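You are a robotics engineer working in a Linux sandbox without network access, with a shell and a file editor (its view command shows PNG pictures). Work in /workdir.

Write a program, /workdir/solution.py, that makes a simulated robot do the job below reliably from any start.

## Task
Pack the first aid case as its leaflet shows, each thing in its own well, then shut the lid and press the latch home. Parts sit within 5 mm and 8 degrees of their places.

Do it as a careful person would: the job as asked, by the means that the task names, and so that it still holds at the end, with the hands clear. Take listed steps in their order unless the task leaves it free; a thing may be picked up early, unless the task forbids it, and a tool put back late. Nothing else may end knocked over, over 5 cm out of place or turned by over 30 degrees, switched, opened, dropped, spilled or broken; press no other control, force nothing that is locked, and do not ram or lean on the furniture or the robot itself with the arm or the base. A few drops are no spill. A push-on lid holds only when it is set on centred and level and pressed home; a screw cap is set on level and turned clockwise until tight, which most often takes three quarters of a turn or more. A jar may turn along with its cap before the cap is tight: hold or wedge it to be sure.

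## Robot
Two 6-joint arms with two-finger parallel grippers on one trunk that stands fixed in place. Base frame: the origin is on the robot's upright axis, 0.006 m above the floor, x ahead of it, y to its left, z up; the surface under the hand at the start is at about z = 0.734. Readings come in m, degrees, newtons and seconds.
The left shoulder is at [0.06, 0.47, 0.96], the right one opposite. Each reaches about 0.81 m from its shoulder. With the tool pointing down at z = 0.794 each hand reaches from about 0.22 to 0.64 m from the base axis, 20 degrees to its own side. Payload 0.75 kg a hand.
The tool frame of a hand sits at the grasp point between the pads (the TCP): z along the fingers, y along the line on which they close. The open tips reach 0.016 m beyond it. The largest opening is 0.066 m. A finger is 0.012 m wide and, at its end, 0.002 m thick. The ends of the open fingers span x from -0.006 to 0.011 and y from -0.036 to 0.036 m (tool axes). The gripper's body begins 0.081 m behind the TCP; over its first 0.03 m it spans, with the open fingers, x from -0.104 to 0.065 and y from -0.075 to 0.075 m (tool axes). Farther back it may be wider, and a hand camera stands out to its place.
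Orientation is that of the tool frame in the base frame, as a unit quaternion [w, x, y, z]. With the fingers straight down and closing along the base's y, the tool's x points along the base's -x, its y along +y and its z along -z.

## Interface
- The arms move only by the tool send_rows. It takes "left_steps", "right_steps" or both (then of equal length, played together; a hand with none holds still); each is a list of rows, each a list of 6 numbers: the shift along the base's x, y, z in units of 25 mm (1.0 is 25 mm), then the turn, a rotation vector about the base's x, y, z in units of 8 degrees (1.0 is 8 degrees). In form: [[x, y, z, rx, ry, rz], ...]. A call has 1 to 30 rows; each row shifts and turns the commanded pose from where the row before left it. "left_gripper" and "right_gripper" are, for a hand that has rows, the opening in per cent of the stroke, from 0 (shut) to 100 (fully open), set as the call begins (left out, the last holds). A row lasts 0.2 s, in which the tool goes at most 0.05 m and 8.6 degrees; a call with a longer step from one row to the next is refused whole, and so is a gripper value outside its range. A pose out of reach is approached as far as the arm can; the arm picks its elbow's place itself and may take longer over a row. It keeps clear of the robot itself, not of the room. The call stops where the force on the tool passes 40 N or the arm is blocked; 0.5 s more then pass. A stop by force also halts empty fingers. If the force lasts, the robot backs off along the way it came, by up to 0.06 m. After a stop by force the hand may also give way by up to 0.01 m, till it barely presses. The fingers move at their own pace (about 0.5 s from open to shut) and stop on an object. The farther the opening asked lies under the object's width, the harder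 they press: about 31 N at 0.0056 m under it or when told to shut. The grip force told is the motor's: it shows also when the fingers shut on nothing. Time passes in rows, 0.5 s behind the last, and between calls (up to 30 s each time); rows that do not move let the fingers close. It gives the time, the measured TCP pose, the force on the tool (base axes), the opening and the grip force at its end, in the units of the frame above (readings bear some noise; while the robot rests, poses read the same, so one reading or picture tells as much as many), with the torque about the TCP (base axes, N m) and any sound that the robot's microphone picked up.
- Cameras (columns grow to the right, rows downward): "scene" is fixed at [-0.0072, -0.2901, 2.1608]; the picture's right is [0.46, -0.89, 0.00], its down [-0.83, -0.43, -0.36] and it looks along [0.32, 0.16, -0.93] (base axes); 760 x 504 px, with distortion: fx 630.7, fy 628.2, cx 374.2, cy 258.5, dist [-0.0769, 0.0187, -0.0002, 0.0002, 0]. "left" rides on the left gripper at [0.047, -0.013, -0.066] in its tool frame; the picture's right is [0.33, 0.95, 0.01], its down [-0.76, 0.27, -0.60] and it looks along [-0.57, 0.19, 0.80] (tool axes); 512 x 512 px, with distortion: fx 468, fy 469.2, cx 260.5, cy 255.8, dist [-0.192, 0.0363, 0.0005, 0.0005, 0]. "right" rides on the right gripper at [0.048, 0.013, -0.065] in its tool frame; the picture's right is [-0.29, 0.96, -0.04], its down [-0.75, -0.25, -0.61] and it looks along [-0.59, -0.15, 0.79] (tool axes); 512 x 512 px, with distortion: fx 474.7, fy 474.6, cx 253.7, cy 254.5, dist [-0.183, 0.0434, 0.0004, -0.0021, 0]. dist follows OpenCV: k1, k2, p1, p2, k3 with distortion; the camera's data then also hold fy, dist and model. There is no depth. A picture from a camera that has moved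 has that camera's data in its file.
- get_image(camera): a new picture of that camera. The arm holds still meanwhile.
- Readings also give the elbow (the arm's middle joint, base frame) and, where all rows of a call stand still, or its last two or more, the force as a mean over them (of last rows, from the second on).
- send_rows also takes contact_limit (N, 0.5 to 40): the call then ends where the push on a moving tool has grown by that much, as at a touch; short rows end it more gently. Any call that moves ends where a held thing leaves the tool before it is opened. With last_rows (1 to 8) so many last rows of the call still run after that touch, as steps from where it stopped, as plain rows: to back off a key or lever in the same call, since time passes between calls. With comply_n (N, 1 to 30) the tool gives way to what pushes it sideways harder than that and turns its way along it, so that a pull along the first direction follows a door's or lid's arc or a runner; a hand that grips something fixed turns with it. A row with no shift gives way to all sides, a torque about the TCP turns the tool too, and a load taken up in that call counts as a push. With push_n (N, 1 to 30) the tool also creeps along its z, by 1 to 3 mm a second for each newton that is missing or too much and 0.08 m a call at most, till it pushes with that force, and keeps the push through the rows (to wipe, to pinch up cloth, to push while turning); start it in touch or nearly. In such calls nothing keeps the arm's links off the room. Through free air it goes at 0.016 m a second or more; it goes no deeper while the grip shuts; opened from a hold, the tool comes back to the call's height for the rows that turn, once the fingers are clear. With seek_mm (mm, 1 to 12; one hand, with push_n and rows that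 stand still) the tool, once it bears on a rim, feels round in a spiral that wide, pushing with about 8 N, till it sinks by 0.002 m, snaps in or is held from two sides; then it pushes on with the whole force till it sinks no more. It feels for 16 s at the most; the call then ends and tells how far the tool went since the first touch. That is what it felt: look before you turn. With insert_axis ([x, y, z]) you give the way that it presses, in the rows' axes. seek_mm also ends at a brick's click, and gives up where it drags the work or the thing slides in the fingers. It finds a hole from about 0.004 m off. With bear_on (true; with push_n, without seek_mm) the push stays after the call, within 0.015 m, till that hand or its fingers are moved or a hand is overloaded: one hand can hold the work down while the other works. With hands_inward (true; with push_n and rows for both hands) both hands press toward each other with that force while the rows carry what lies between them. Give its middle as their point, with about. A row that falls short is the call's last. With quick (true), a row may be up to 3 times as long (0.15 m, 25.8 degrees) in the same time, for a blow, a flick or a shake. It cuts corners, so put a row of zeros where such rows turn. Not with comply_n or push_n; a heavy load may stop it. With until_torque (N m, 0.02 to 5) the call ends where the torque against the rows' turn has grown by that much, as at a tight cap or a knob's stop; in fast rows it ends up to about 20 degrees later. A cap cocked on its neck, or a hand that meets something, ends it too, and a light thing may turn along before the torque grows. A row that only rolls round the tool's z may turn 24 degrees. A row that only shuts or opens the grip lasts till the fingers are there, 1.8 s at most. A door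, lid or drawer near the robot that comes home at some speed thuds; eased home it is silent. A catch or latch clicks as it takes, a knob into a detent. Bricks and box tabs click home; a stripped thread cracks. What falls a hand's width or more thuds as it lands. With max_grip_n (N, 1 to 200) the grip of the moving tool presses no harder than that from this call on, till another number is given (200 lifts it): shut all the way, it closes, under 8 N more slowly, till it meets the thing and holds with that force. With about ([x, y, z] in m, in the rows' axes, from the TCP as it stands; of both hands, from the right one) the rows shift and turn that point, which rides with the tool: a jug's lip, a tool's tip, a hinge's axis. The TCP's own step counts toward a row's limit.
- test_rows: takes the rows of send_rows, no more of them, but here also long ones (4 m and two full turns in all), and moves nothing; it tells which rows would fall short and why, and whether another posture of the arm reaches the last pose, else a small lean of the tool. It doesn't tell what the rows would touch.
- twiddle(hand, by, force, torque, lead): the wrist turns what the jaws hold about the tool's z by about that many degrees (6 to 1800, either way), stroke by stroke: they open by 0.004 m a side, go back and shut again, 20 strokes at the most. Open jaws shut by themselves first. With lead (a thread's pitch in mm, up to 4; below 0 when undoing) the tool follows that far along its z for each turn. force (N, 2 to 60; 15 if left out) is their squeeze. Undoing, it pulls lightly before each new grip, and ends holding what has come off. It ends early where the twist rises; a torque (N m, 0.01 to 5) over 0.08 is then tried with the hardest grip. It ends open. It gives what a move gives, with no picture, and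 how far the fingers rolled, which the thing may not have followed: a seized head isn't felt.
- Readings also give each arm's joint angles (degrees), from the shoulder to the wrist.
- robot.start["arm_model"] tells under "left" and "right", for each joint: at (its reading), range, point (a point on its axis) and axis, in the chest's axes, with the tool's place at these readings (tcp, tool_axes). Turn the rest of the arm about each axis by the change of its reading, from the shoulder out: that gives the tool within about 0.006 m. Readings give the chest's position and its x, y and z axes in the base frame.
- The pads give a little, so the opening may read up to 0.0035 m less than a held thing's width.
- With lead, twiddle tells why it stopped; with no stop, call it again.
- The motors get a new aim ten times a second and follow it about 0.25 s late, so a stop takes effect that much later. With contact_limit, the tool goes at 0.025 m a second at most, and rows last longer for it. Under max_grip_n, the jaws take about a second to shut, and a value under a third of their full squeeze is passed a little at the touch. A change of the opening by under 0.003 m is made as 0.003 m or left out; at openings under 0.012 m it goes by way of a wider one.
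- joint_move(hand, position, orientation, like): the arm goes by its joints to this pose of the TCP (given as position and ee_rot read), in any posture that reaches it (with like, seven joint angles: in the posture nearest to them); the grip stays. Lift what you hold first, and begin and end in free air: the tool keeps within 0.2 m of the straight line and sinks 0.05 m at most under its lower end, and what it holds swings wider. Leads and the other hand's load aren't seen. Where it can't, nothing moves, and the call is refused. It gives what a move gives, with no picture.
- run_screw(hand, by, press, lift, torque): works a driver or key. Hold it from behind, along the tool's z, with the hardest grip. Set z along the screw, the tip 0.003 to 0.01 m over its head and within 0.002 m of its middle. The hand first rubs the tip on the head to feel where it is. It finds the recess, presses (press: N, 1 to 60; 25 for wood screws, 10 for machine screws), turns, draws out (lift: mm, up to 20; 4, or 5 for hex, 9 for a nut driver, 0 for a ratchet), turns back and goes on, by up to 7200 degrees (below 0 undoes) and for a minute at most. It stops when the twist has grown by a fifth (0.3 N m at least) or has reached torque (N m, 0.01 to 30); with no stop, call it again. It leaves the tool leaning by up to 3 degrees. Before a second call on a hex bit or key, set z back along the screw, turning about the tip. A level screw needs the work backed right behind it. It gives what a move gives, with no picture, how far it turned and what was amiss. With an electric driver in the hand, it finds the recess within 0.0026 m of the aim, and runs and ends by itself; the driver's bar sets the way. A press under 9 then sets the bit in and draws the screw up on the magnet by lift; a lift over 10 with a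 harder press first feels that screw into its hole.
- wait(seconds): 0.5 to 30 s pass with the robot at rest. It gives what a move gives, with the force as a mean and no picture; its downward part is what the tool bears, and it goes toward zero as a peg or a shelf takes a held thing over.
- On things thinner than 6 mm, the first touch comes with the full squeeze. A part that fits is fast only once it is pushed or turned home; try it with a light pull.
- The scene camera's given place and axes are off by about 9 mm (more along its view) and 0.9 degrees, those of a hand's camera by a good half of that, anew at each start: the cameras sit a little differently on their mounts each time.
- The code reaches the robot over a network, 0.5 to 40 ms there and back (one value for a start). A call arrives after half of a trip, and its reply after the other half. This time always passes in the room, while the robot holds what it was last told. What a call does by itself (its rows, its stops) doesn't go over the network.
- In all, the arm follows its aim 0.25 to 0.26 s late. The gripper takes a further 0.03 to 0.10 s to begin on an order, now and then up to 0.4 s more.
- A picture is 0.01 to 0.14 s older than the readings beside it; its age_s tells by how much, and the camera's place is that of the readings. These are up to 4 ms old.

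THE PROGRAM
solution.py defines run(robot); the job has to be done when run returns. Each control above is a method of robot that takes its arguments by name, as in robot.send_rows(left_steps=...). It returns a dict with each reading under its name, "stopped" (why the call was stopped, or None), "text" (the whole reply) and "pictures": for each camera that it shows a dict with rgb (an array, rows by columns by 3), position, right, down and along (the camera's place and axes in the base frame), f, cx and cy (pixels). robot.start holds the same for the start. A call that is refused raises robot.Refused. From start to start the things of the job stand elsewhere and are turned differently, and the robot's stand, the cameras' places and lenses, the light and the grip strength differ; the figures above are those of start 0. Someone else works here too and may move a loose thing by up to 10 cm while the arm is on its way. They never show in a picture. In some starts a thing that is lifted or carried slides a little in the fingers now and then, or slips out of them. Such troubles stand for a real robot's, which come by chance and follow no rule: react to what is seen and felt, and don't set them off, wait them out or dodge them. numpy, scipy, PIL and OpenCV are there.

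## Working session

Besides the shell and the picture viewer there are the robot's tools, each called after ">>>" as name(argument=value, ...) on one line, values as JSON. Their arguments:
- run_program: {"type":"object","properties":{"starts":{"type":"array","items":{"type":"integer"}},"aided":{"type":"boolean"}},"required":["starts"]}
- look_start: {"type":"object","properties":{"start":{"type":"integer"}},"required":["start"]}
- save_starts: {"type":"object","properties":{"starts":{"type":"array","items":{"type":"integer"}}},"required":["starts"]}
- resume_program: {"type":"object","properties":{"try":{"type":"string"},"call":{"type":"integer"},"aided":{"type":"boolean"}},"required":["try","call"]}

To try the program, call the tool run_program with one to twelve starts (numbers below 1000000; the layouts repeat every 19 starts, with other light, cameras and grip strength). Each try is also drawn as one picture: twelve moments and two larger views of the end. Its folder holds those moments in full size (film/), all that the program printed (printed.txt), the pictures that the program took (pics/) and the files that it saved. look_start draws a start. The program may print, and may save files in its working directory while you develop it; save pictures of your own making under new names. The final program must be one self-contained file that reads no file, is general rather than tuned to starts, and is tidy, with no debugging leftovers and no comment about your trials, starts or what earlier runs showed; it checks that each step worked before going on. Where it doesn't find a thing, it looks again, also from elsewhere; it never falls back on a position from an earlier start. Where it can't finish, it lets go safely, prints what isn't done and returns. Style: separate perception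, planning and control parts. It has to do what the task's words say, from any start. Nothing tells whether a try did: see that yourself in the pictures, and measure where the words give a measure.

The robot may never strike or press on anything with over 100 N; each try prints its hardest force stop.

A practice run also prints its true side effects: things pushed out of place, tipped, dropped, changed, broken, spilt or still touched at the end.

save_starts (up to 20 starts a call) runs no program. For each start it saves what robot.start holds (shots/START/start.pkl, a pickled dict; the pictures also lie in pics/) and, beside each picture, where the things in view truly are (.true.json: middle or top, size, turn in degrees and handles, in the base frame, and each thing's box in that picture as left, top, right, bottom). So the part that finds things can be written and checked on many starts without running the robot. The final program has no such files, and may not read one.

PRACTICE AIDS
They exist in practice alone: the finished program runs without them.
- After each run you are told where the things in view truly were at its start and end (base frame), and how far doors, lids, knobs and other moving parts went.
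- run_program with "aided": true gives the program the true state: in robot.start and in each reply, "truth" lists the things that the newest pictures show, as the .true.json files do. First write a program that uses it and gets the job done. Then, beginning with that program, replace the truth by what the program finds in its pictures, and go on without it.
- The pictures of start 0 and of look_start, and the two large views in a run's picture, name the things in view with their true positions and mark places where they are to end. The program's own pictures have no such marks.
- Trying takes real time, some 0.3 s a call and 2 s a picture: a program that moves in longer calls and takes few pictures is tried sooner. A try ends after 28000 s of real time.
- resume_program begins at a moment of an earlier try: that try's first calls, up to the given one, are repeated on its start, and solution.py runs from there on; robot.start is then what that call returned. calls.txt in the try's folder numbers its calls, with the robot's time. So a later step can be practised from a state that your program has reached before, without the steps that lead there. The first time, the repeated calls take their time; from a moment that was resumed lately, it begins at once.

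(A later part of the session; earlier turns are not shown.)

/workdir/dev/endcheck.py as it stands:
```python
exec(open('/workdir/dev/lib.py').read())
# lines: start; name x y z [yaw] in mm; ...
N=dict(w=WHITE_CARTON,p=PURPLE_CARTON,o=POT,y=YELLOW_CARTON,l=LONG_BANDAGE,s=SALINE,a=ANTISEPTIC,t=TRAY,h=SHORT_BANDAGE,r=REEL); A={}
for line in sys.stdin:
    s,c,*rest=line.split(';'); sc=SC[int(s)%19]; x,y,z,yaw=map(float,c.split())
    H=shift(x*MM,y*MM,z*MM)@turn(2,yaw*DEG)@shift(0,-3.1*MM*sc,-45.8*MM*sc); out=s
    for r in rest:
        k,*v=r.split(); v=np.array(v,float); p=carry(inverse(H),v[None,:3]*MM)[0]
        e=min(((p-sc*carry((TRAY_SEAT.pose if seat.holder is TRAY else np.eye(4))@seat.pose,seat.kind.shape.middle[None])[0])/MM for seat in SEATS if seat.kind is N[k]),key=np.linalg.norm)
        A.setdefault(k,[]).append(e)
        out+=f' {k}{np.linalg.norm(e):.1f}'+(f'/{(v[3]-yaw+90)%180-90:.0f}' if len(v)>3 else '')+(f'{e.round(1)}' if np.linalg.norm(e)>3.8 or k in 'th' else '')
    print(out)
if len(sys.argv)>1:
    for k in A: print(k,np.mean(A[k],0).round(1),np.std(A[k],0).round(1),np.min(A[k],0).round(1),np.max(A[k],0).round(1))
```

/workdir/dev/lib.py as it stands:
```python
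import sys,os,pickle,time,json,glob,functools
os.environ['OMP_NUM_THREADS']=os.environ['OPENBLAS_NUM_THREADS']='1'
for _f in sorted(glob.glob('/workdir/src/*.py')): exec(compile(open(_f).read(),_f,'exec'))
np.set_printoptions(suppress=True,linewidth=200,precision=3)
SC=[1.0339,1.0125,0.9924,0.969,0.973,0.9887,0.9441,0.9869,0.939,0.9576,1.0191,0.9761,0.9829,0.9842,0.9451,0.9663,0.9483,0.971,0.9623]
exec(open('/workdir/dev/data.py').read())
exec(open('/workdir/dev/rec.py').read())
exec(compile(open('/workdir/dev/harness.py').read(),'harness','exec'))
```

>>> run_program(starts=[3810,3817,5711,5713,5714,5718,5705])

```text
start 3810: the program ran to its end; ended at 2058 s after 795 calls; force stops 0; side effects: none; picture: runs/064_start3810/film.png
truly, at the start (base frame, m): first aid case middle [0.57, -0.007, 0.794], turned -4.0 degrees; white dressing carton middle [0.317, -0.414, 0.763], turned -154.0 degrees; purple lozenge carton middle [0.36, -0.043, 0.77], turned -106.0 degrees; yellow plaster carton middle [0.579, -0.379, 0.784], turned -174.0 degrees; small saline bottle middle [0.685, 0.293, 0.805], turned -113.0 degrees; small antiseptic bottle middle [0.641, 0.187, 0.805], turned -125.0 degrees; red balm pot middle [0.489, 0.398, 0.768], turned 105.0 degrees; long crepe bandage middle [0.475, 0.244, 0.759]; long crepe bandage middle [0.323, 0.316, 0.759]; long crepe bandage middle [0.634, 0.36, 0.759]; lift out tray middle [0.386, -0.228, 0.759], turned -77.0 degrees; short crepe bandage middle [0.342, 0.056, 0.758]; plaster tape reel middle [0.486, -0.353, 0.759], turned 70.0 degrees; plaster tape reel middle [0.416, -0.434, 0.759], turned 152.0 degrees; green latch middle [0.581, 0.151, 1.018], turned to 70.0 degrees (shut 0.0, open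 80.0); case lid middle [0.58, 0.136, 0.917], turned to 110.0 degrees (shut 0.0, open 110.0)
truly, at the end (base frame, m): first aid case middle [0.416, 0.007, 0.794], turned -18.0 degrees; yellow plaster carton middle [0.471, -0.012, 0.79], turned 162.0 degrees; small saline bottle middle [0.528, 0.01, 0.81], turned -126.0 degrees; small antiseptic bottle middle [0.504, -0.065, 0.81], turned -127.0 degrees; long crepe bandage middle [0.414, -0.05, 0.8]; long crepe bandage middle [0.448, 0.049, 0.8]; long crepe bandage middle [0.432, 0.0, 0.8]; lift out tray middle [0.349, 0.026, 0.825], turned -18.0 degrees; short crepe bandage middle [0.386, 0.015, 0.828]; plaster tape reel middle [0.341, 0.07, 0.828], turned 38.0 degrees; plaster tape reel middle [0.319, -0.004, 0.828], turned 55.0 degrees
truly, parts that move: green latch turns from 0 (shut) to 80 (open) degrees: 70 at the start, -0 to 70 on the way, -0 at the end; case lid turns from 0 (shut) to 110 (open) degrees: 110 at the start, -0 to 110 on the way, -0 at the end; green case handle turns from 0 (shut) to 90 (open) degrees: 0 at the start, 0 to 0.2 on the way, -0 at the end
Setback: the small antiseptic bottle sits badly in the fingers.
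Setback: the small antiseptic bottle sits badly in the fingers.
Setback: the short crepe bandage is not where it should be.
Setback: the short crepe bandage is not where it should be.
The case is packed, shut and latched.

start 3817: the program ran to its end; ended at 1791 s after 705 calls; force stops 0; side effects: none; picture: runs/064_start3817/film.png
truly, at the start (base frame, m): first aid case middle [0.594, -0.108, 0.782], turned 79.0 degrees; white dressing carton middle [0.414, -0.571, 0.753], turned -86.0 degrees; purple lozenge carton middle [0.383, 0.096, 0.759], turned -96.0 degrees; yellow plaster carton middle [0.596, 0.107, 0.773], turned 174.0 degrees; small saline bottle middle [0.428, 0.307, 0.792], turned 21.0 degrees; small antiseptic bottle middle [0.441, 0.247, 0.792], turned -160.0 degrees; red balm pot middle [0.305, -0.231, 0.757], turned 71.0 degrees; long crepe bandage middle [0.519, 0.361, 0.749]; long crepe bandage middle [0.461, 0.147, 0.749]; long crepe bandage middle [0.641, 0.299, 0.749]; lift out tray middle [0.344, -0.391, 0.749], turned -144.0 degrees; short crepe bandage middle [0.326, -0.067, 0.747]; plaster tape reel middle [0.427, -0.272, 0.748], turned -171.0 degrees; plaster tape reel middle [0.36, 0.37, 0.748], turned -74.0 degrees; case lid middle [0.459, -0.081, 0.899], turned to 110.0 degrees (shut 0.0, open 110.0); green case handle middle [0.454, -0.079, 0.872], turned to 0.0 degrees (shut 0.0, open 90.0)
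truly, at the end (base frame, m): first aid case middle [0.374, 0.047, 0.782], turned 92.0 degrees; white dressing carton middle [0.379, -0.04, 0.758], turned -88.0 degrees; purple lozenge carton middle [0.346, 0.01, 0.765], turned -90.0 degrees; yellow plaster carton middle [0.374, 0.102, 0.778], turned 92.0 degrees; small saline bottle middle [0.334, 0.146, 0.798], turned 26.0 degrees; small antiseptic bottle middle [0.412, 0.149, 0.798], turned 35.0 degrees; red balm pot middle [0.411, 0.013, 0.762], turned -90.0 degrees; long crepe bandage middle [0.377, 0.063, 0.788]; long crepe bandage middle [0.425, 0.065, 0.788]; long crepe bandage middle [0.324, 0.062, 0.788]; lift out tray middle [0.378, -0.021, 0.811], turned 91.0 degrees; short crepe bandage middle [0.379, 0.017, 0.813]; plaster tape reel middle [0.343, -0.04, 0.815], turned -147.0 degrees; plaster tape reel middle [0.415, -0.039, 0.815], turned 86.0 degrees
truly, parts that move: case lid turns from 0 (shut) to 110 (open) degrees: 110 at the start, -0 to 110 on the way, -0 at the end; green case handle turns from 0 (shut) to 90 (open) degrees: 0 at the start, 0 to 0.1 on the way, -0 at the end; green latch turns from 0 (shut) to 80 (open) degrees: 70 at the start, -0 to 70 on the way, -0 at the end
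The case is packed, shut and latched.

start 5711: the program ran to its end; ended at 1612 s after 624 calls; force stops 0; side effects: none; picture: runs/064_start5711/film.png
truly, at the start (base frame, m): first aid case middle [0.47, 0.072, 0.786], turned -96.0 degrees; white dressing carton middle [0.594, -0.361, 0.757], turned 164.0 degrees; purple lozenge carton middle [0.451, 0.488, 0.764], turned -175.0 degrees; yellow plaster carton middle [0.617, 0.377, 0.777], turned -4.0 degrees; small saline bottle middle [0.417, 0.254, 0.797], turned -152.0 degrees; small antiseptic bottle middle [0.316, 0.435, 0.797], turned -73.0 degrees; red balm pot middle [0.537, -0.228, 0.761], turned 59.0 degrees; long crepe bandage middle [0.267, 0.13, 0.753]; long crepe bandage middle [0.492, 0.358, 0.753]; long crepe bandage middle [0.525, 0.306, 0.753]; lift out tray middle [0.38, -0.185, 0.753], turned -124.0 degrees; short crepe bandage middle [0.348, 0.346, 0.752]; plaster tape reel middle [0.559, -0.142, 0.753], turned 152.0 degrees; plaster tape reel middle [0.508, -0.166, 0.753], turned -91.0 degrees; green latch middle [0.621, 0.057, 1.001], turned to 70.0 degrees (shut 0.0, open 80.0); case lid middle [0.607, 0.059, 0.905], turned to 110.0 degrees (shut 0.0, open 110.0)
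truly, at the end (base frame, m): first aid case middle [0.397, 0.041, 0.786], turned -84.0 degrees; white dressing carton middle [0.385, 0.13, 0.762], turned 95.0 degrees; yellow plaster carton middle [0.399, -0.015, 0.782], turned 95.0 degrees; small saline bottle middle [0.442, -0.057, 0.802], turned -62.0 degrees; small antiseptic bottle middle [0.367, -0.065, 0.802], turned 29.0 degrees; red balm pot middle [0.356, 0.072, 0.767], turned 80.0 degrees; long crepe bandage middle [0.445, 0.029, 0.792]; long crepe bandage middle [0.395, 0.023, 0.792]; long crepe bandage middle [0.344, 0.019, 0.792]; lift out tray middle [0.387, 0.107, 0.816], turned -84.0 degrees; short crepe bandage middle [0.392, 0.071, 0.818]; plaster tape reel middle [0.348, 0.122, 0.82], turned 128.0 degrees; plaster tape reel middle [0.421, 0.132, 0.82], turned -120.0 degrees
truly, parts that move: green latch turns from 0 (shut) to 80 (open) degrees: 70 at the start, -0 to 70 on the way, -0 at the end; case lid turns from 0 (shut) to 110 (open) degrees: 110 at the start, -0 to 110 on the way, -0 at the end; green case handle turns from 0 (shut) to 90 (open) degrees: 0 at the start, 0 to 0.1 on the way, -0 at the end
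The case is packed, shut and latched.

start 5713: the program ran to its end; ended at 2018 s after 761 calls; force stops 0; side effects: none; picture: runs/064_start5713/film.png
truly, at the start (base frame, m): first aid case middle [0.518, 0.025, 0.797], turned -178.0 degrees; white dressing carton middle [0.389, -0.481, 0.767], turned -54.0 degrees; purple lozenge carton middle [0.366, -0.165, 0.774], turned 34.0 degrees; yellow plaster carton middle [0.529, -0.178, 0.787], turned 148.0 degrees; small saline bottle middle [0.285, 0.341, 0.807], turned 61.0 degrees; small antiseptic bottle middle [0.299, 0.045, 0.807], turned 121.0 degrees; red balm pot middle [0.653, -0.361, 0.771], turned 68.0 degrees; long crepe bandage middle [0.335, 0.169, 0.763]; long crepe bandage middle [0.389, 0.374, 0.763]; long crepe bandage middle [0.525, 0.402, 0.763]; lift out tray middle [0.372, -0.304, 0.763], turned -91.0 degrees; short crepe bandage middle [0.58, -0.271, 0.762]; plaster tape reel middle [0.438, 0.209, 0.763], turned 164.0 degrees; plaster tape reel middle [0.569, 0.236, 0.763], turned 134.0 degrees; green latch middle [0.523, -0.128, 1.013], turned to 70.0 degrees (shut 0.0, open 80.0); case lid middle [0.523, -0.114, 0.916], turned to 110.0 degrees (shut 0.0, open 110.0)
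truly, at the end (base frame, m): first aid case middle [0.417, -0.074, 0.797], turned -167.0 degrees; white dressing carton middle [0.505, -0.05, 0.772], turned 13.0 degrees; yellow plaster carton middle [0.363, -0.084, 0.793], turned 13.0 degrees; small saline bottle middle [0.327, -0.132, 0.813], turned -82.0 degrees; small antiseptic bottle middle [0.307, -0.057, 0.813], turned 18.0 degrees; red balm pot middle [0.444, -0.029, 0.777], turned 53.0 degrees; long crepe bandage middle [0.389, -0.026, 0.803]; long crepe bandage middle [0.411, -0.123, 0.803]; long crepe bandage middle [0.401, -0.076, 0.803]; lift out tray middle [0.483, -0.055, 0.827], turned -167.0 degrees; short crepe bandage middle [0.447, -0.061, 0.828]; plaster tape reel middle [0.51, -0.086, 0.83], turned 60.0 degrees; plaster tape reel middle [0.494, -0.015, 0.83], turned 150.0 degrees; green case handle middle [0.421, -0.095, 0.891], turned to -0.0 degrees (shut 0.0, open 90.0)
truly, parts that move: green latch turns from 0 (shut) to 80 (open) degrees: 70 at the start, -0 to 70 on the way, -0 at the end; case lid turns from 0 (shut) to 110 (open) degrees: 110 at the start, -0 to 110 on the way, -0 at the end; green case handle turns from 0 (shut) to 90 (open) degrees: 0 at the start, 0 to 0.1 on the way, -0 at the end
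Setback: the plaster tape reel is not where it should be.
The case is packed, shut and latched.

start 5714: the program ran to its end; ended at 1809 s after 649 calls; force stops 0; side effects: none; picture: runs/064_start5714/film.png
truly, at the start (base frame, m): first aid case middle [0.554, -0.037, 0.795], turned 172.0 degrees; white dressing carton middle [0.36, -0.471, 0.766], turned 131.0 degrees; purple lozenge carton middle [0.441, 0.213, 0.773], turned -26.0 degrees; yellow plaster carton middle [0.729, 0.225, 0.786], turned 150.0 degrees; small saline bottle middle [0.582, 0.43, 0.805], turned 81.0 degrees; small antiseptic bottle middle [0.422, 0.445, 0.805], turned -7.0 degrees; red balm pot middle [0.34, -0.364, 0.77], turned 114.0 degrees; long crepe bandage middle [0.338, 0.188, 0.763]; long crepe bandage middle [0.535, 0.163, 0.763]; long crepe bandage middle [0.343, 0.348, 0.763]; lift out tray middle [0.478, -0.234, 0.762], turned 89.0 degrees; short crepe bandage middle [0.588, -0.4, 0.761]; plaster tape reel middle [0.448, -0.417, 0.762], turned -15.0 degrees; plaster tape reel middle [0.488, 0.346, 0.762], turned 174.0 degrees; green latch middle [0.534, -0.183, 1.003], turned to 70.0 degrees (shut 0.0, open 80.0); case lid middle [0.536, -0.17, 0.909], turned to 110.0 degrees (shut 0.0, open 110.0)
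truly, at the end (base frame, m): first aid case middle [0.423, -0.094, 0.795], turned -162.0 degrees; white dressing carton middle [0.503, -0.064, 0.771], turned -162.0 degrees; yellow plaster carton middle [0.371, -0.109, 0.791], turned -162.0 degrees; small saline bottle middle [0.341, -0.158, 0.81], turned -23.0 degrees; small antiseptic bottle middle [0.318, -0.085, 0.81], turned 76.0 degrees; red balm pot middle [0.445, -0.048, 0.775], turned -33.0 degrees; long crepe bandage middle [0.423, -0.142, 0.8]; long crepe bandage middle [0.392, -0.052, 0.8]; long crepe bandage middle [0.408, -0.097, 0.8]; lift out tray middle [0.486, -0.071, 0.823], turned -162.0 degrees; short crepe bandage middle [0.45, -0.082, 0.826]; plaster tape reel middle [0.514, -0.1, 0.827], turned 134.0 degrees; plaster tape reel middle [0.493, -0.031, 0.827], turned 33.0 degrees; green case handle middle [0.429, -0.114, 0.885], turned to -0.0 degrees (shut 0.0, open 90.0)
truly, parts that move: green latch turns from 0 (shut) to 80 (open) degrees: 70 at the start, 0 to 70 on the way, -0 at the end; case lid turns from 0 (shut) to 110 (open) degrees: 110 at the start, -0 to 110 on the way, -0 at the end; green case handle turns from 0 (shut) to 90 (open) degrees: 0 at the start, 0 to 0.1 on the way, -0 at the end
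Setback: the yellow plaster carton sits askew.
The case is packed, shut and latched.

start 5718: the program ran to its end; ended at 2207 s after 769 calls; force stops 0; side effects: none; picture: runs/064_start5718/film.png
truly, at the start (base frame, m): first aid case middle [0.466, -0.052, 0.778], turned -89.0 degrees; white dressing carton middle [0.612, -0.419, 0.749], turned -4.0 degrees; purple lozenge carton middle [0.556, 0.37, 0.756], turned 92.0 degrees; yellow plaster carton middle [0.571, 0.299, 0.769], turned -43.0 degrees; small saline bottle middle [0.603, 0.1, 0.789], turned 48.0 degrees; small antiseptic bottle middle [0.606, 0.17, 0.789], turned 26.0 degrees; red balm pot middle [0.395, -0.308, 0.754], turned -22.0 degrees; long crepe bandage middle [0.479, 0.178, 0.746]; long crepe bandage middle [0.294, 0.239, 0.746]; long crepe bandage middle [0.353, 0.166, 0.746]; lift out tray middle [0.474, -0.49, 0.745], turned 120.0 degrees; short crepe bandage middle [0.601, -0.231, 0.744]; plaster tape reel middle [0.28, 0.311, 0.745], turned 113.0 degrees; plaster tape reel middle [0.604, -0.167, 0.745], turned 110.0 degrees; green latch middle [0.616, -0.049, 0.99], turned to 70.0 degrees (shut 0.0, open 80.0); case lid middle [0.602, -0.049, 0.895], turned to 110.0 degrees (shut 0.0, open 110.0)
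truly, at the end (base frame, m): first aid case middle [0.389, 0.051, 0.778], turned -75.0 degrees; white dressing carton middle [0.362, 0.136, 0.754], turned -74.0 degrees; purple lozenge carton middle [0.407, 0.089, 0.768], turned 105.0 degrees; yellow plaster carton middle [0.571, 0.299, 0.769], turned -43.0 degrees; small saline bottle middle [0.359, 0.289, 0.789], turned -82.0 degrees; small antiseptic bottle middle [0.606, 0.17, 0.789], turned 26.0 degrees; red balm pot middle [0.345, 0.075, 0.759], turned -127.0 degrees; long crepe bandage middle [0.431, 0.327, 0.746]; long crepe bandage middle [0.294, 0.239, 0.746]; long crepe bandage middle [0.497, 0.38, 0.746]; lift out tray middle [0.474, -0.49, 0.745], turned 120.0 degrees; short crepe bandage middle [0.591, -0.396, 0.744]; plaster tape reel middle [0.28, 0.311, 0.745], turned 113.0 degrees; plaster tape reel middle [0.38, -0.39, 0.745], turned -68.0 degrees; green latch middle [0.534, 0.091, 0.99], turned to 70.1 degrees (shut 0.0, open 80.0)
truly, parts that move: green latch turns from 0 (shut) to 80 (open) degrees: 70 at the start, 70 to 70.1 on the way, 70.1 at the end; case lid turns from 0 (shut) to 110 (open) degrees: 110 at the start, 110 to 110 on the way, 110 at the end; green case handle turns from 0 (shut) to 90 (open) degrees: 0 at the start, 0 to 0.3 on the way, 0.3 at the end
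Setback: the purple lozenge carton sits askew.
Setback: the grip on the purple lozenge carton failed.
Setback: the grip on the purple lozenge carton failed.
Setback: the grip on the purple lozenge carton failed.
Setback: the grip on the purple lozenge carton failed.
Setback: no hand can get at the next piece of work.
Setback: the purple lozenge carton is not where it should be.
Setback: the grip on the purple lozenge carton failed.
Setback: the grip on the purple lozenge carton failed.
Setback: the grip on the purple lozenge carton failed.
Setback: the grip on the purple lozenge carton failed.
Setback: the grip on the purple lozenge carton failed.
Setback: something is in the hand's way.
Setback: the purple lozenge carton is not where it should be.
Setback: the grip on the purple lozenge carton failed.
Setback: something is in the hand's way.
Setback: something is in the hand's way.
Setback: the grip on the purple lozenge carton failed.
Setback: the grip on the purple lozenge carton failed.
Setback: the grip on the purple lozenge carton failed.
Setback: the grip on the purple lozenge carton failed.
Setback: something is in the hand's way.
Not done: packing the purple lozenge carton, packing the yellow plaster carton, packing the long crepe bandage, packing the long crepe bandage, packing the long crepe bandage, packing the small saline bottle, packing the small antiseptic bottle, packing the lift out tray, packing the short crepe bandage, packing the plaster tape reel, packing the plaster tape reel, shutting the lid, pressing the latch home.

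start 5705: the program ran to its end; ended at 1502 s after 602 calls; force stops 0; side effects: none; picture: runs/064_start5705/film.png
truly, at the start (base frame, m): first aid case middle [0.523, -0.054, 0.791], turned -49.0 degrees; white dressing carton middle [0.396, -0.459, 0.762], turned -29.0 degrees; purple lozenge carton middle [0.321, -0.151, 0.768], turned 38.0 degrees; yellow plaster carton middle [0.448, 0.415, 0.782], turned -80.0 degrees; small saline bottle middle [0.485, 0.227, 0.802], turned -166.0 degrees; small antiseptic bottle middle [0.322, -0.02, 0.802], turned -94.0 degrees; red balm pot middle [0.54, -0.362, 0.766], turned -119.0 degrees; long crepe bandage middle [0.572, 0.285, 0.758]; long crepe bandage middle [0.32, 0.139, 0.758]; long crepe bandage middle [0.444, 0.16, 0.758]; lift out tray middle [0.376, -0.291, 0.758], turned -99.0 degrees; short crepe bandage middle [0.345, 0.285, 0.756]; plaster tape reel middle [0.534, -0.284, 0.757], turned 63.0 degrees; plaster tape reel middle [0.515, -0.56, 0.757], turned -106.0 degrees; green latch middle [0.639, 0.047, 1.009], turned to 70.0 degrees (shut 0.0, open 80.0); case lid middle [0.628, 0.038, 0.911], turned to 110.0 degrees (shut 0.0, open 110.0)
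truly, at the end (base frame, m): first aid case middle [0.448, -0.058, 0.791], turned -50.0 degrees; yellow plaster carton middle [0.481, -0.103, 0.787], turned 130.0 degrees; small saline bottle middle [0.542, -0.111, 0.807], turned -105.0 degrees; small antiseptic bottle middle [0.484, -0.164, 0.807], turned 10.0 degrees; long crepe bandage middle [0.417, -0.105, 0.797]; long crepe bandage middle [0.456, -0.071, 0.797]; long crepe bandage middle [0.494, -0.038, 0.797]; lift out tray middle [0.401, -0.007, 0.821], turned -49.0 degrees; short crepe bandage middle [0.425, -0.035, 0.823]; plaster tape reel middle [0.359, -0.017, 0.825], turned 56.0 degrees; plaster tape reel middle [0.417, 0.033, 0.825], turned 39.0 degrees
truly, parts that move: green latch turns from 0 (shut) to 80 (open) degrees: 70 at the start, -0 to 70 on the way, -0 at the end; case lid turns from 0 (shut) to 110 (open) degrees: 110 at the start, -0 to 110 on the way, -0 at the end; green case handle turns from 0 (shut) to 90 (open) degrees: 0 at the start, 0 to 0.1 on the way, -0 at the end
The case is packed, shut and latched.
```

```bash
cd /workdir && cat > tmp/ends064.txt <<E
3810;416 7 794 -18;y 471 -12 790 162;s 528 10 810;a 504 -65 810;l 414 -50 800;l 448 49 800;l 432 0 800;t 349 26 825 -18;h 386 15 828;r 341 70 828;r 319 -4 828
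3817;374 47 782 92;w 379 -40 758 -88;p 346 10 765 -90;y 374 102 778 92;s 334 146 798;a 412 149 798;o 411 13 762;l 377 63 788;l 425 65 788;l 324 62 788;t 378 -21 811 91;h 379 17 813;r 343 -40 815;r 415 -39 815
5711;397 41 786 -84;w 385 130 762 95;y 399 -15 782 95;s 442 -57 802;a 367 -65 802;o 356 72 767;l 445 29 792;l 395 23 792;l 344 19 792;t 387 107 816 -84;h 392 71 818;r 348 122 820;r 421 132 820
5713;417 -74 797 -167;w 505 -50 772 13;y 363 -84 793 13;s 327 -132 813;a 307 -57 813;o 444 -29 777;l 389 -26 803;l 411 -123 803;l 401 -76 803;t 483 -55 827 -167;h 447 -61 828;r 510 -86 830;r 494 -15 830
5714;423 -94 795 -162;w 503 -64 771 -162;y 371 -109 791 -162;s 341 -158 810;a 318 -85 810;o 445 -48 775;l 423 -142 800;l 392 -52 800;l 408 -97 800;t 486 -71 823 -162;h 450 -82 826;r 514 -100 827;r 493 -31 827
5718;389 51 778 -75;w 362 136 754 -74;p 407 89 768 105;o 345 75 759
5705;448 -58 791 -50;y 481 -103 787 130;s 542 -111 807;a 484 -164 807;l 417 -105 797;l 456 -71 797;l 494 -38 797;t 401 -7 821 -49;h 425 -35 823;r 359 -17 825;r 417 33 825
E
python3 dev/endcheck.py < tmp/ends064.txt; ls runs/064_start5718 runs/064_start5718/pics | head -30; ls runs/064_start5718/pics | wc -l; cat dev/lastpics.py; grep -n "max_grip" runs/064_start5718/calls.txt | cut -c1-160 | head -50
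```

```text
3810 y2.2/0 s1.4 a2.5 l2.2 l1.8 l2.2 t1.4/0[0.9 0.5 0.8] h2.5[-0.5  1.5  1.9] r2.0 r2.4
3817 w2.4/0 p0.9/-2 y1.5/0 s1.3 a0.6 o1.2 l1.4 l1.8 l2.9 t1.7/-1[-0.9  1.4  0.3] h1.5[-1.1 -0.9  0.4] r2.0 r2.6
5711 w0.7/-1 y1.1/-1 s1.5 a1.4 o1.0 l1.6 l2.1 l2.3 t1.4/0[ 0.9 -0.   1.1] h2.1[-1.2  1.2  1.3] r2.9 r2.9
5713 w1.6/0 y1.8/0 s1.6 a1.6 o1.0 l1.5 l1.8 l2.0 t1.2/0[-0.5 -0.6  0.9] h4.0[-2.7 -2.9 -0. ] r2.0 r1.6
5714 w2.1/0 y1.4/0 s1.6 a1.6 o2.0 l2.3 l2.9 l2.5 t1.7/0[-1.6  0.5  0. ] h1.7[-1.1 -0.1  1.2] r2.2 r2.6
5718 w1.6/1 p7.3/0[ 3.2 -1.2  6.5] o0.7
5705 y1.3/0 s2.6 a2.5 l1.5 l2.2 l2.7 t1.1/1[-0.9 -0.2  0.7] h3.0[-2.8  0.2  0.9] r2.9 r2.9
runs/064_start5718:
calls.txt
film
film.png
pics
printed.txt
solution.py

runs/064_start5718/pics:
000_left.json
000_left.png
000_right.json
000_right.png
000_scene.json
000_scene.png
010_left.json
010_left.png
013_left.json
013_left.png
015_left.json
015_left.png
017_left.json
017_left.png
021_left.json
021_left.png
024_left.json
024_left.png
030_right.json
030_right.png
032_right.json
430
# lastpics.py DIR from to  (indices into the sorted pictures) -> tmp/show.png
import sys,glob,cv2,numpy as np,os
ims=[]; a=sys.argv[1:]; size=int(os.environ.get('S',250)); cols=int(os.environ.get('C',6))
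for d,i,j in zip(a[::3],a[1::3],a[2::3]):
    fs=sorted([f for f in glob.glob(f'runs/{d}/pics/*.png') if 'scene' not in f],key=lambda f:int(os.path.basename(f).split('_')[0]))
    for k in list(range(len(fs)))[int(i):int(j) or None]:
        im=cv2.resize(cv2.imread(fs[k]),(size,size),interpolation=cv2.INTER_AREA); cv2.putText(im,f'{d[-4:]} #{k} '+os.path.basename(fs[k])[:-4],(3,12),0,.4,(0,0,255)); ims.append(im)
ims+=[0*ims[0]]*(-len(ims)%cols)
cv2.imwrite('tmp/show.png',np.vstack([np.hstack(ims[i:i+cols]) for i in range(0,len(ims),cols)]))
```

View /workdir/runs/064_start5718/film.png

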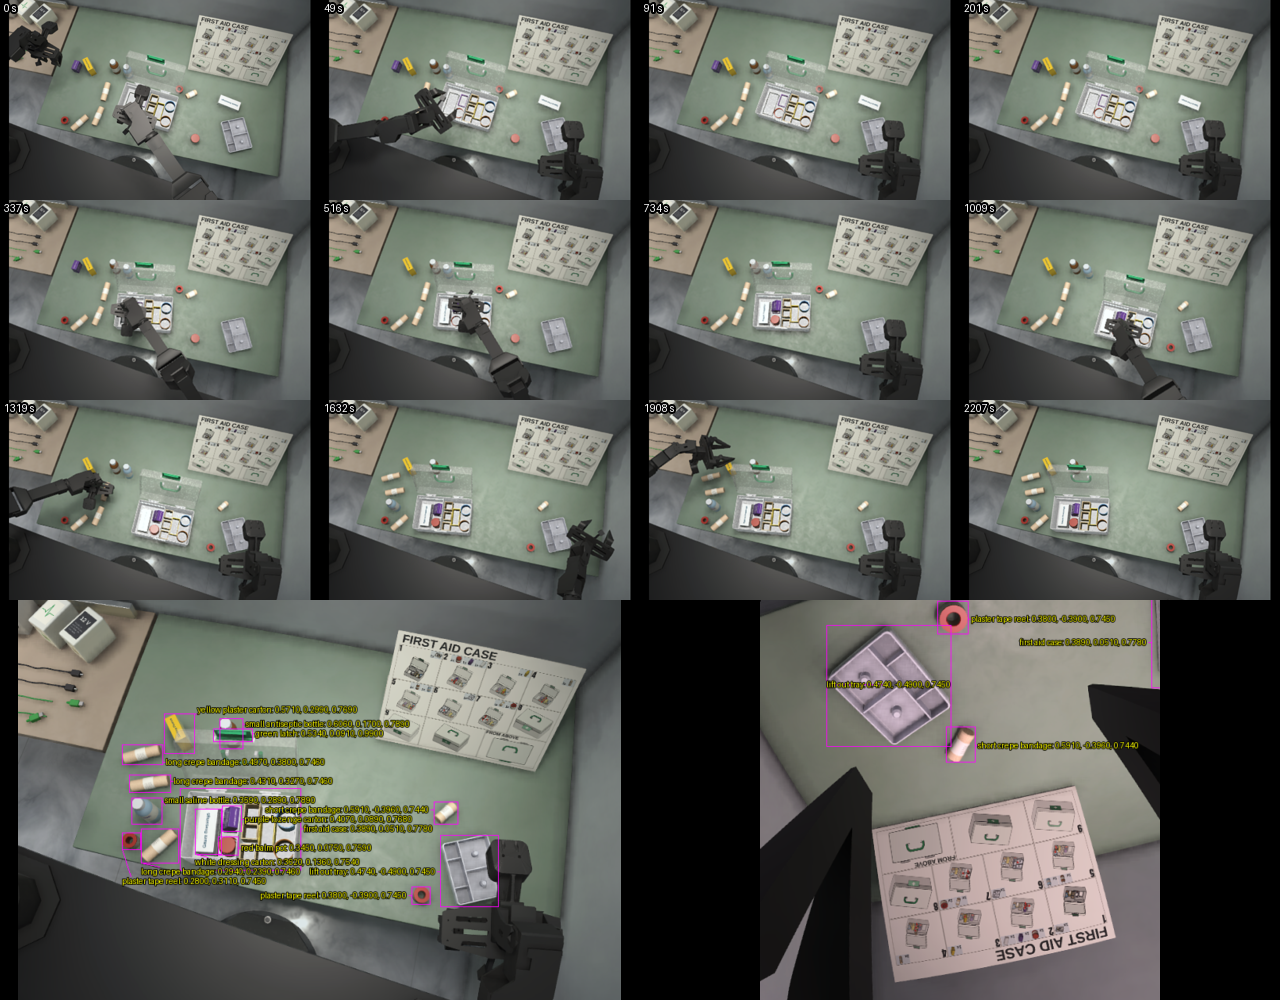

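```bash
cd /workdir && head -c 600 runs/064_start5718/calls.txt; echo; sed -n 225,240p runs/064_start5718/calls.txt | cut -c1-200; S=200 C=8 python3 dev/lastpics.py 064_start5718 40 88
```

```text
1 3.7 s send_rows
2 8.4 s send_rows
3 11.6 s send_rows
4 15.6 s send_rows
5 20.7 s send_rows
6 24.7 s send_rows
7 24.7 s get_image
8 30.4 s send_rows
9 30.5 s get_image
10 33.1 s send_rows
11 33.1 s get_image
12 35.2 s send_rows
13 35.2 s get_image
14 42.1 s send_rows
15 46.3 s send_rows
16 46.3 s get_image
17 49.1 s send_rows
18 49.2 s get_image
19 56.0 s send_rows
20 60.2 s send_rows
21 64.0 s send_rows
22 64.0 s get_image
23 67.0 s send_rows
24 67.0 s get_image
25 69.8 s send_rows
26 69.8 s get_image
27 76.7 s send_rows
28 83.1 s send_rows
29 83.1 s get_image
30 85.1 s send_rows
31 85.1 s g
225 696.6 s send_rows
226 696.6 s get_image
227 728.2 s send_rows
228 734.0 s send_rows
229 740.3 s send_rows
230 740.3 s get_image
231 743.0 s send_rows
232 743.0 s get_image
233 747.6 s send_rows
234 747.7 s get_image
235 752.5 s send_rows
236 756.9 s send_rows
237 756.9 s get_image
238 763.1 s send_rows
239 769.6 s send_rows
240 769.7 s get_image
```

View /workdir/tmp/show.png

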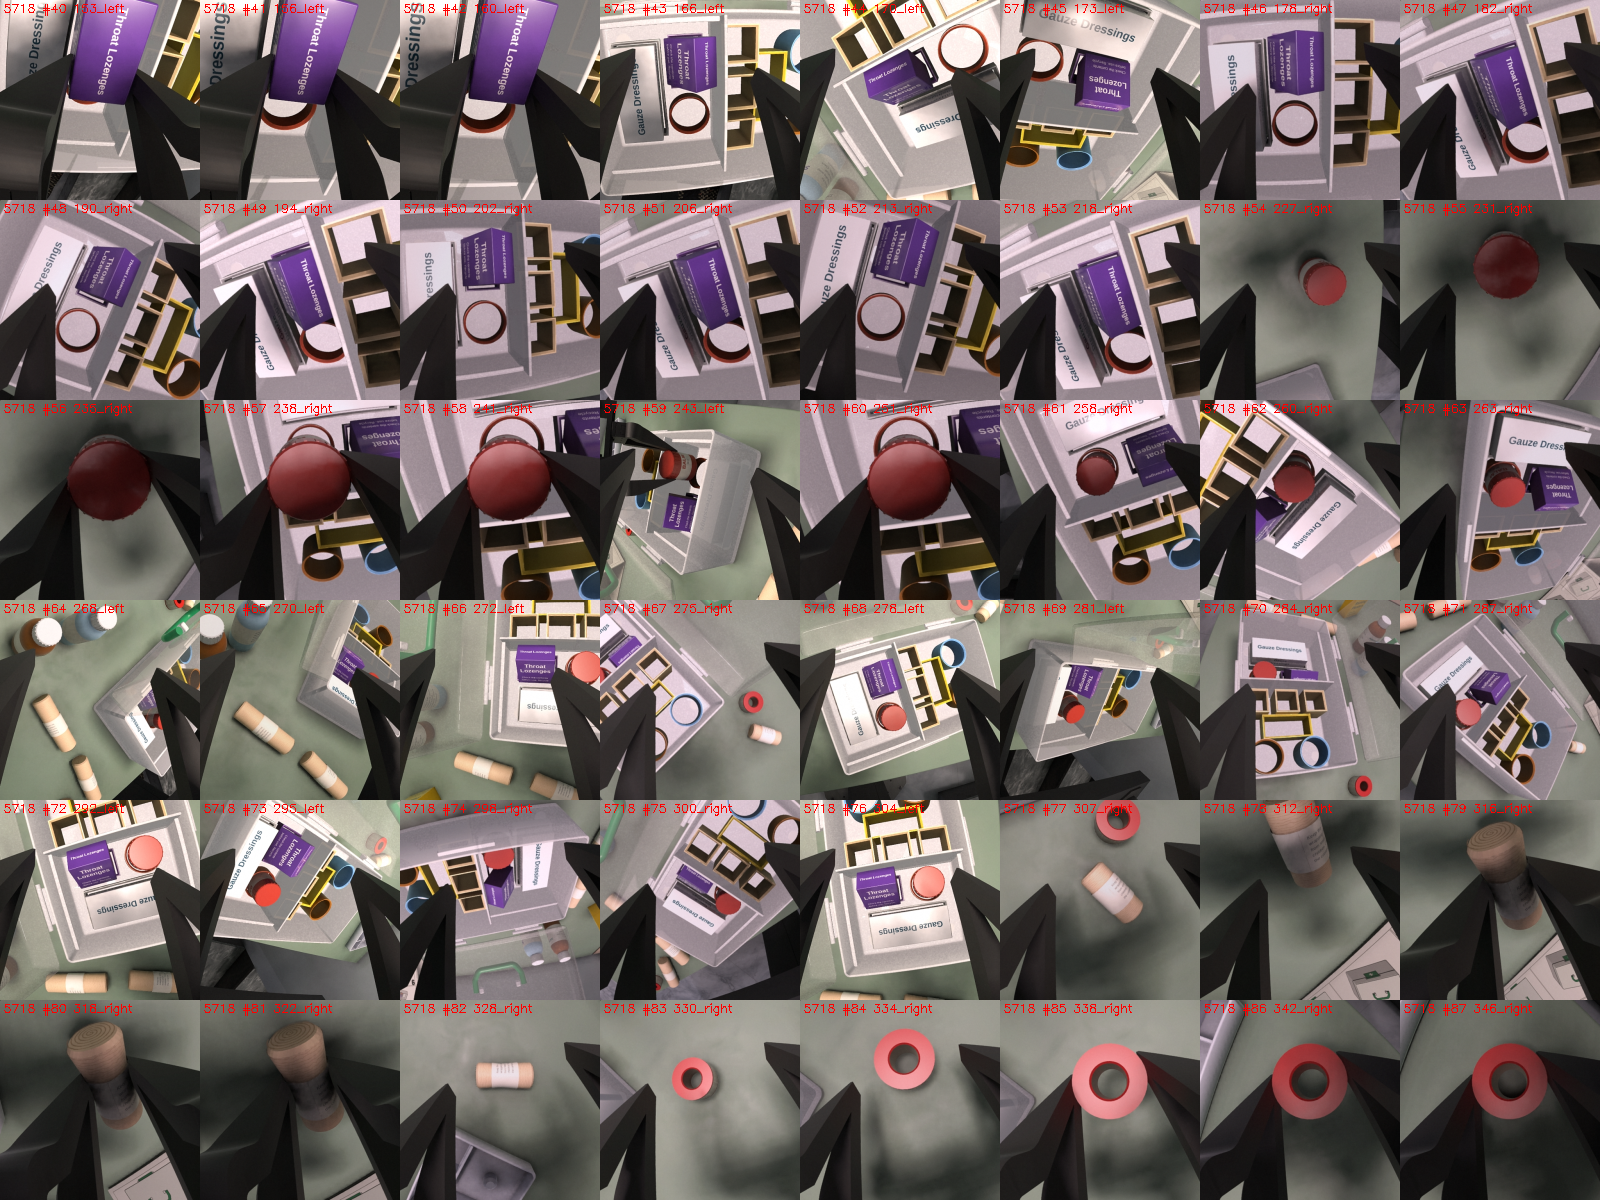

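```bash
cd /workdir && S=380 C=4 python3 dev/lastpics.py 064_start5718 34 46; sed -n 1,140p src/55_tasks.py
```

```text
PICK_PLAY = 12 * MM  # how much wider than a thing the jaws open around it
CASE_SPAN = 0.13  # from the case's middle to where it bears on the table
WEDGED = 5 * MM  # a wall that keeps the jaws farther apart than this stands aslant between them
SET_DOWN, SKEWED, SLIDE, HOPELESS = 4.0, 7.0, 7.0, 30.0  # costs, against about 1 for an easy hold


@dataclass
class Move:
    """One pick and place."""
    thing: Thing
    hand: str
    grip: np.ndarray  # the tool's pose in the thing's frame
    held: np.ndarray  # the same once the jaws have squared the thing up
    width: float
    goal: object  # a seat, or a pose on the table
    cost: float
    nudged: tuple = ()  # neighbours that the fingers may push aside


def risk(cost):
    """One hard move is worse than several fairly easy ones."""
    return cost + cost ** 2 / 12


def tool_choices(kind, grasps, poses):
    """Pose number, grasp number, tool pose and awkwardness of every hold that points downward."""
    frames = poses[:, None] @ kind.symmetry
    rise, cant = (frames[..., 2, :3] @ grasps.poses[:, :3, axis].T for axis in (2, 1))
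    index = pose, twin, grasp = np.nonzero((rise < -0.15) & (np.abs(cant) < kind.cant))
    return pose, grasp, frames[pose, twin] @ grasps.poses[grasp], 10 * cant[index] ** 2 + 1 + rise[index]


class Options:
    """All ways for the hands to hold a thing at some poses; clearances are checked on demand."""

    def __init__(self, motion, obstacles, kind, grasps, hands, poses, costs, plays):
        self.motion, self.obstacles, self.kind, self.poses = motion, obstacles, kind, poses
        pose, grasp, tool, cost = tool_choices(kind, grasps, poses)
        parts = []
        for hand in hands:
            wrist = tool[:, :3, 3] - WRIST * tool[:, :3, 2]
            k = np.flatnonzero(np.linalg.norm(wrist - SHOULDER[hand], axis=1) < 0.605)
            q, raised = solve_joints(hand, tool[k]), solve_joints(hand, shift(z=0.045) @ tool[k])
            glance = np.arccos(-tool[k, 2, :3] @ motion.world.mount(hand)[:3, 2])
            total = (np.maximum(motion.strain(hand, q), motion.strain(hand, raised)) + 0.8 * glance ** 2
                     + cost[k] + costs[pose[k]] + grasps.costs[grasp[k]] / 2)
            good = np.isfinite(total) & (np.abs(raised - q).max(1) < 40 * DEG)
            parts.append((k[good], np.full(good.sum(), HANDS.index(hand)), q[good], total[good]))
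        k, self.hand, self.q, self.cost = (np.concatenate(column) for column in zip(*parts))
        self.pose, self.tool, self.width = pose[k], tool[k], grasps.widths[grasp[k]]
        self.hold, self.holds = 2 * grasp[k] + self.hand, 2 * len(grasps.poses)
        self.opening = np.minimum(self.width + plays[self.pose], STROKE)
        self.checked = np.zeros(len(k), bool)

    def check(self, ranking, count=300):
        """Add the cost of clearance to the best-ranked options that lack it."""
        waiting = np.flatnonzero(~self.checked & np.isfinite(ranking))
        picks = waiting[np.argsort(ranking[waiting])[:count + self.checked.sum() // 4]]
        for hand, opening in set(zip(self.hand[picks], self.opening[picks])):
            part = picks[(self.hand[picks] == hand) & (self.opening[picks] == opening)]
            body = Body(self.motion.world, HANDS[hand], opening)
            self.cost[part] += tightness(self.obstacles.clearance(body, self.q[part]))
        self.checked[picks] = True

    def straddle(self, among, pose):
        """Strike off those of these options whose open fingers would come down on the thing at a pose."""
        tips = np.reshape([finger_points(side, STROKE, np.arange(-40, 17, 8)) for side in (-1, 1)], (-1, 3))
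        tips, blocks = carry(inverse(pose) @ self.tool[among], tips), self.kind.shape.blocks
        gap = block_distance(tips[:, :, None] - blocks[:, :3], blocks[:, 3:]).min((1, 2), initial=1)
        self.cost[among] += np.where(gap > 5 * MM, 0, np.inf)

    def usable(self, k):
        """Is there a way out with the thing? If not, the option is struck off."""
        world = self.motion.world
        load = carry(inverse(self.tool[k]) @ self.poses[self.pose[k]], thin_out(self.kind.shape.skin, 150) * world.scale)
        if self.motion.way_out(Body(world, HANDS[self.hand[k]], self.width[k], load), self.obstacles, self.tool[k]) is None:
            self.cost[k] = np.inf
        return np.isfinite(self.cost[k])

    def cheapest(self, among=True):
        for _ in range(60):
            ranking = np.where(among, self.cost, np.inf)
            if not np.isfinite(ranking).any():
                break
            k = ranking.argmin()
            if not self.checked[k]:
                self.check(ranking)
            elif self.usable(k):
                return k
        return None

    def chain(self, starts, goals):
        """First pick, first place and cost of the cheapest moves from one of the starts to a goal."""
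        for _ in range(80):
            table = np.full((len(self.poses), self.holds), np.inf)
            np.minimum.at(table, (self.pose, self.hold), self.cost)
            come, come_holding = self._spread(table, starts)
            go, go_holding = self._spread(table, goals)
            picking = come[self.pose] + self.cost + go_holding[self.hold]
            placing = come_holding[self.hold] + self.cost + go[self.pose]
            ranking = np.minimum(picking, placing)
            if not np.isfinite(ranking).any():
                break
            if not self.checked[ranking < ranking.min() + 1e-6].all():
                self.check(ranking)
                continue
            pick = np.where(starts[self.pose], picking, np.inf).argmin()
            place = np.where((self.hold == self.hold[pick]) & ~starts[self.pose], placing, np.inf).argmin()
            if self.usable(pick) and self.usable(place):
                return pick, place, picking[pick]
        return None

    @staticmethod
    def _spread(table, ends):
        """Least cost between the ends and each pose, and between them and each hold."""
        poses = np.where(ends, 0, np.inf)
        for _ in range(3):
            holds = (poses[:, None] + table).min(0)
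            poses = np.minimum(poses, (holds + table).min(1) + SET_DOWN)
        return poses, (poses[:, None] + table).min(0)


class PackingPlanner:
    """Decides which hand takes which thing how, and where it puts it."""

    def __init__(self, world, motion):
        self.world, self.motion = world, motion

    def options(self, kind, obstacles, poses, costs=0.0, plays=PICK_PLAY):
        grasps = Grasps(scaled(kind.grasps.poses, self.world.scale), kind.grasps.widths * self.world.scale, kind.grasps.costs)
        blank = np.zeros(len(poses))
        return Options(self.motion, obstacles, kind, grasps, HANDS, np.array(poses), costs + blank, plays + blank)

    def releases(self, goal):
        """The poses at which a thing may be let go for a goal, with their costs and plays."""
        if not isinstance(goal, Seat):
            poses = goal.reshape(-1, 4, 4)
            return poses, np.zeros(len(poses)), np.full(len(poses), PICK_PLAY)
        poses, costs = goal.releases()
        return self.world.holder_pose(goal) @ scaled(poses, self.world.scale), costs, np.full(len(costs), goal.kind.release)
```

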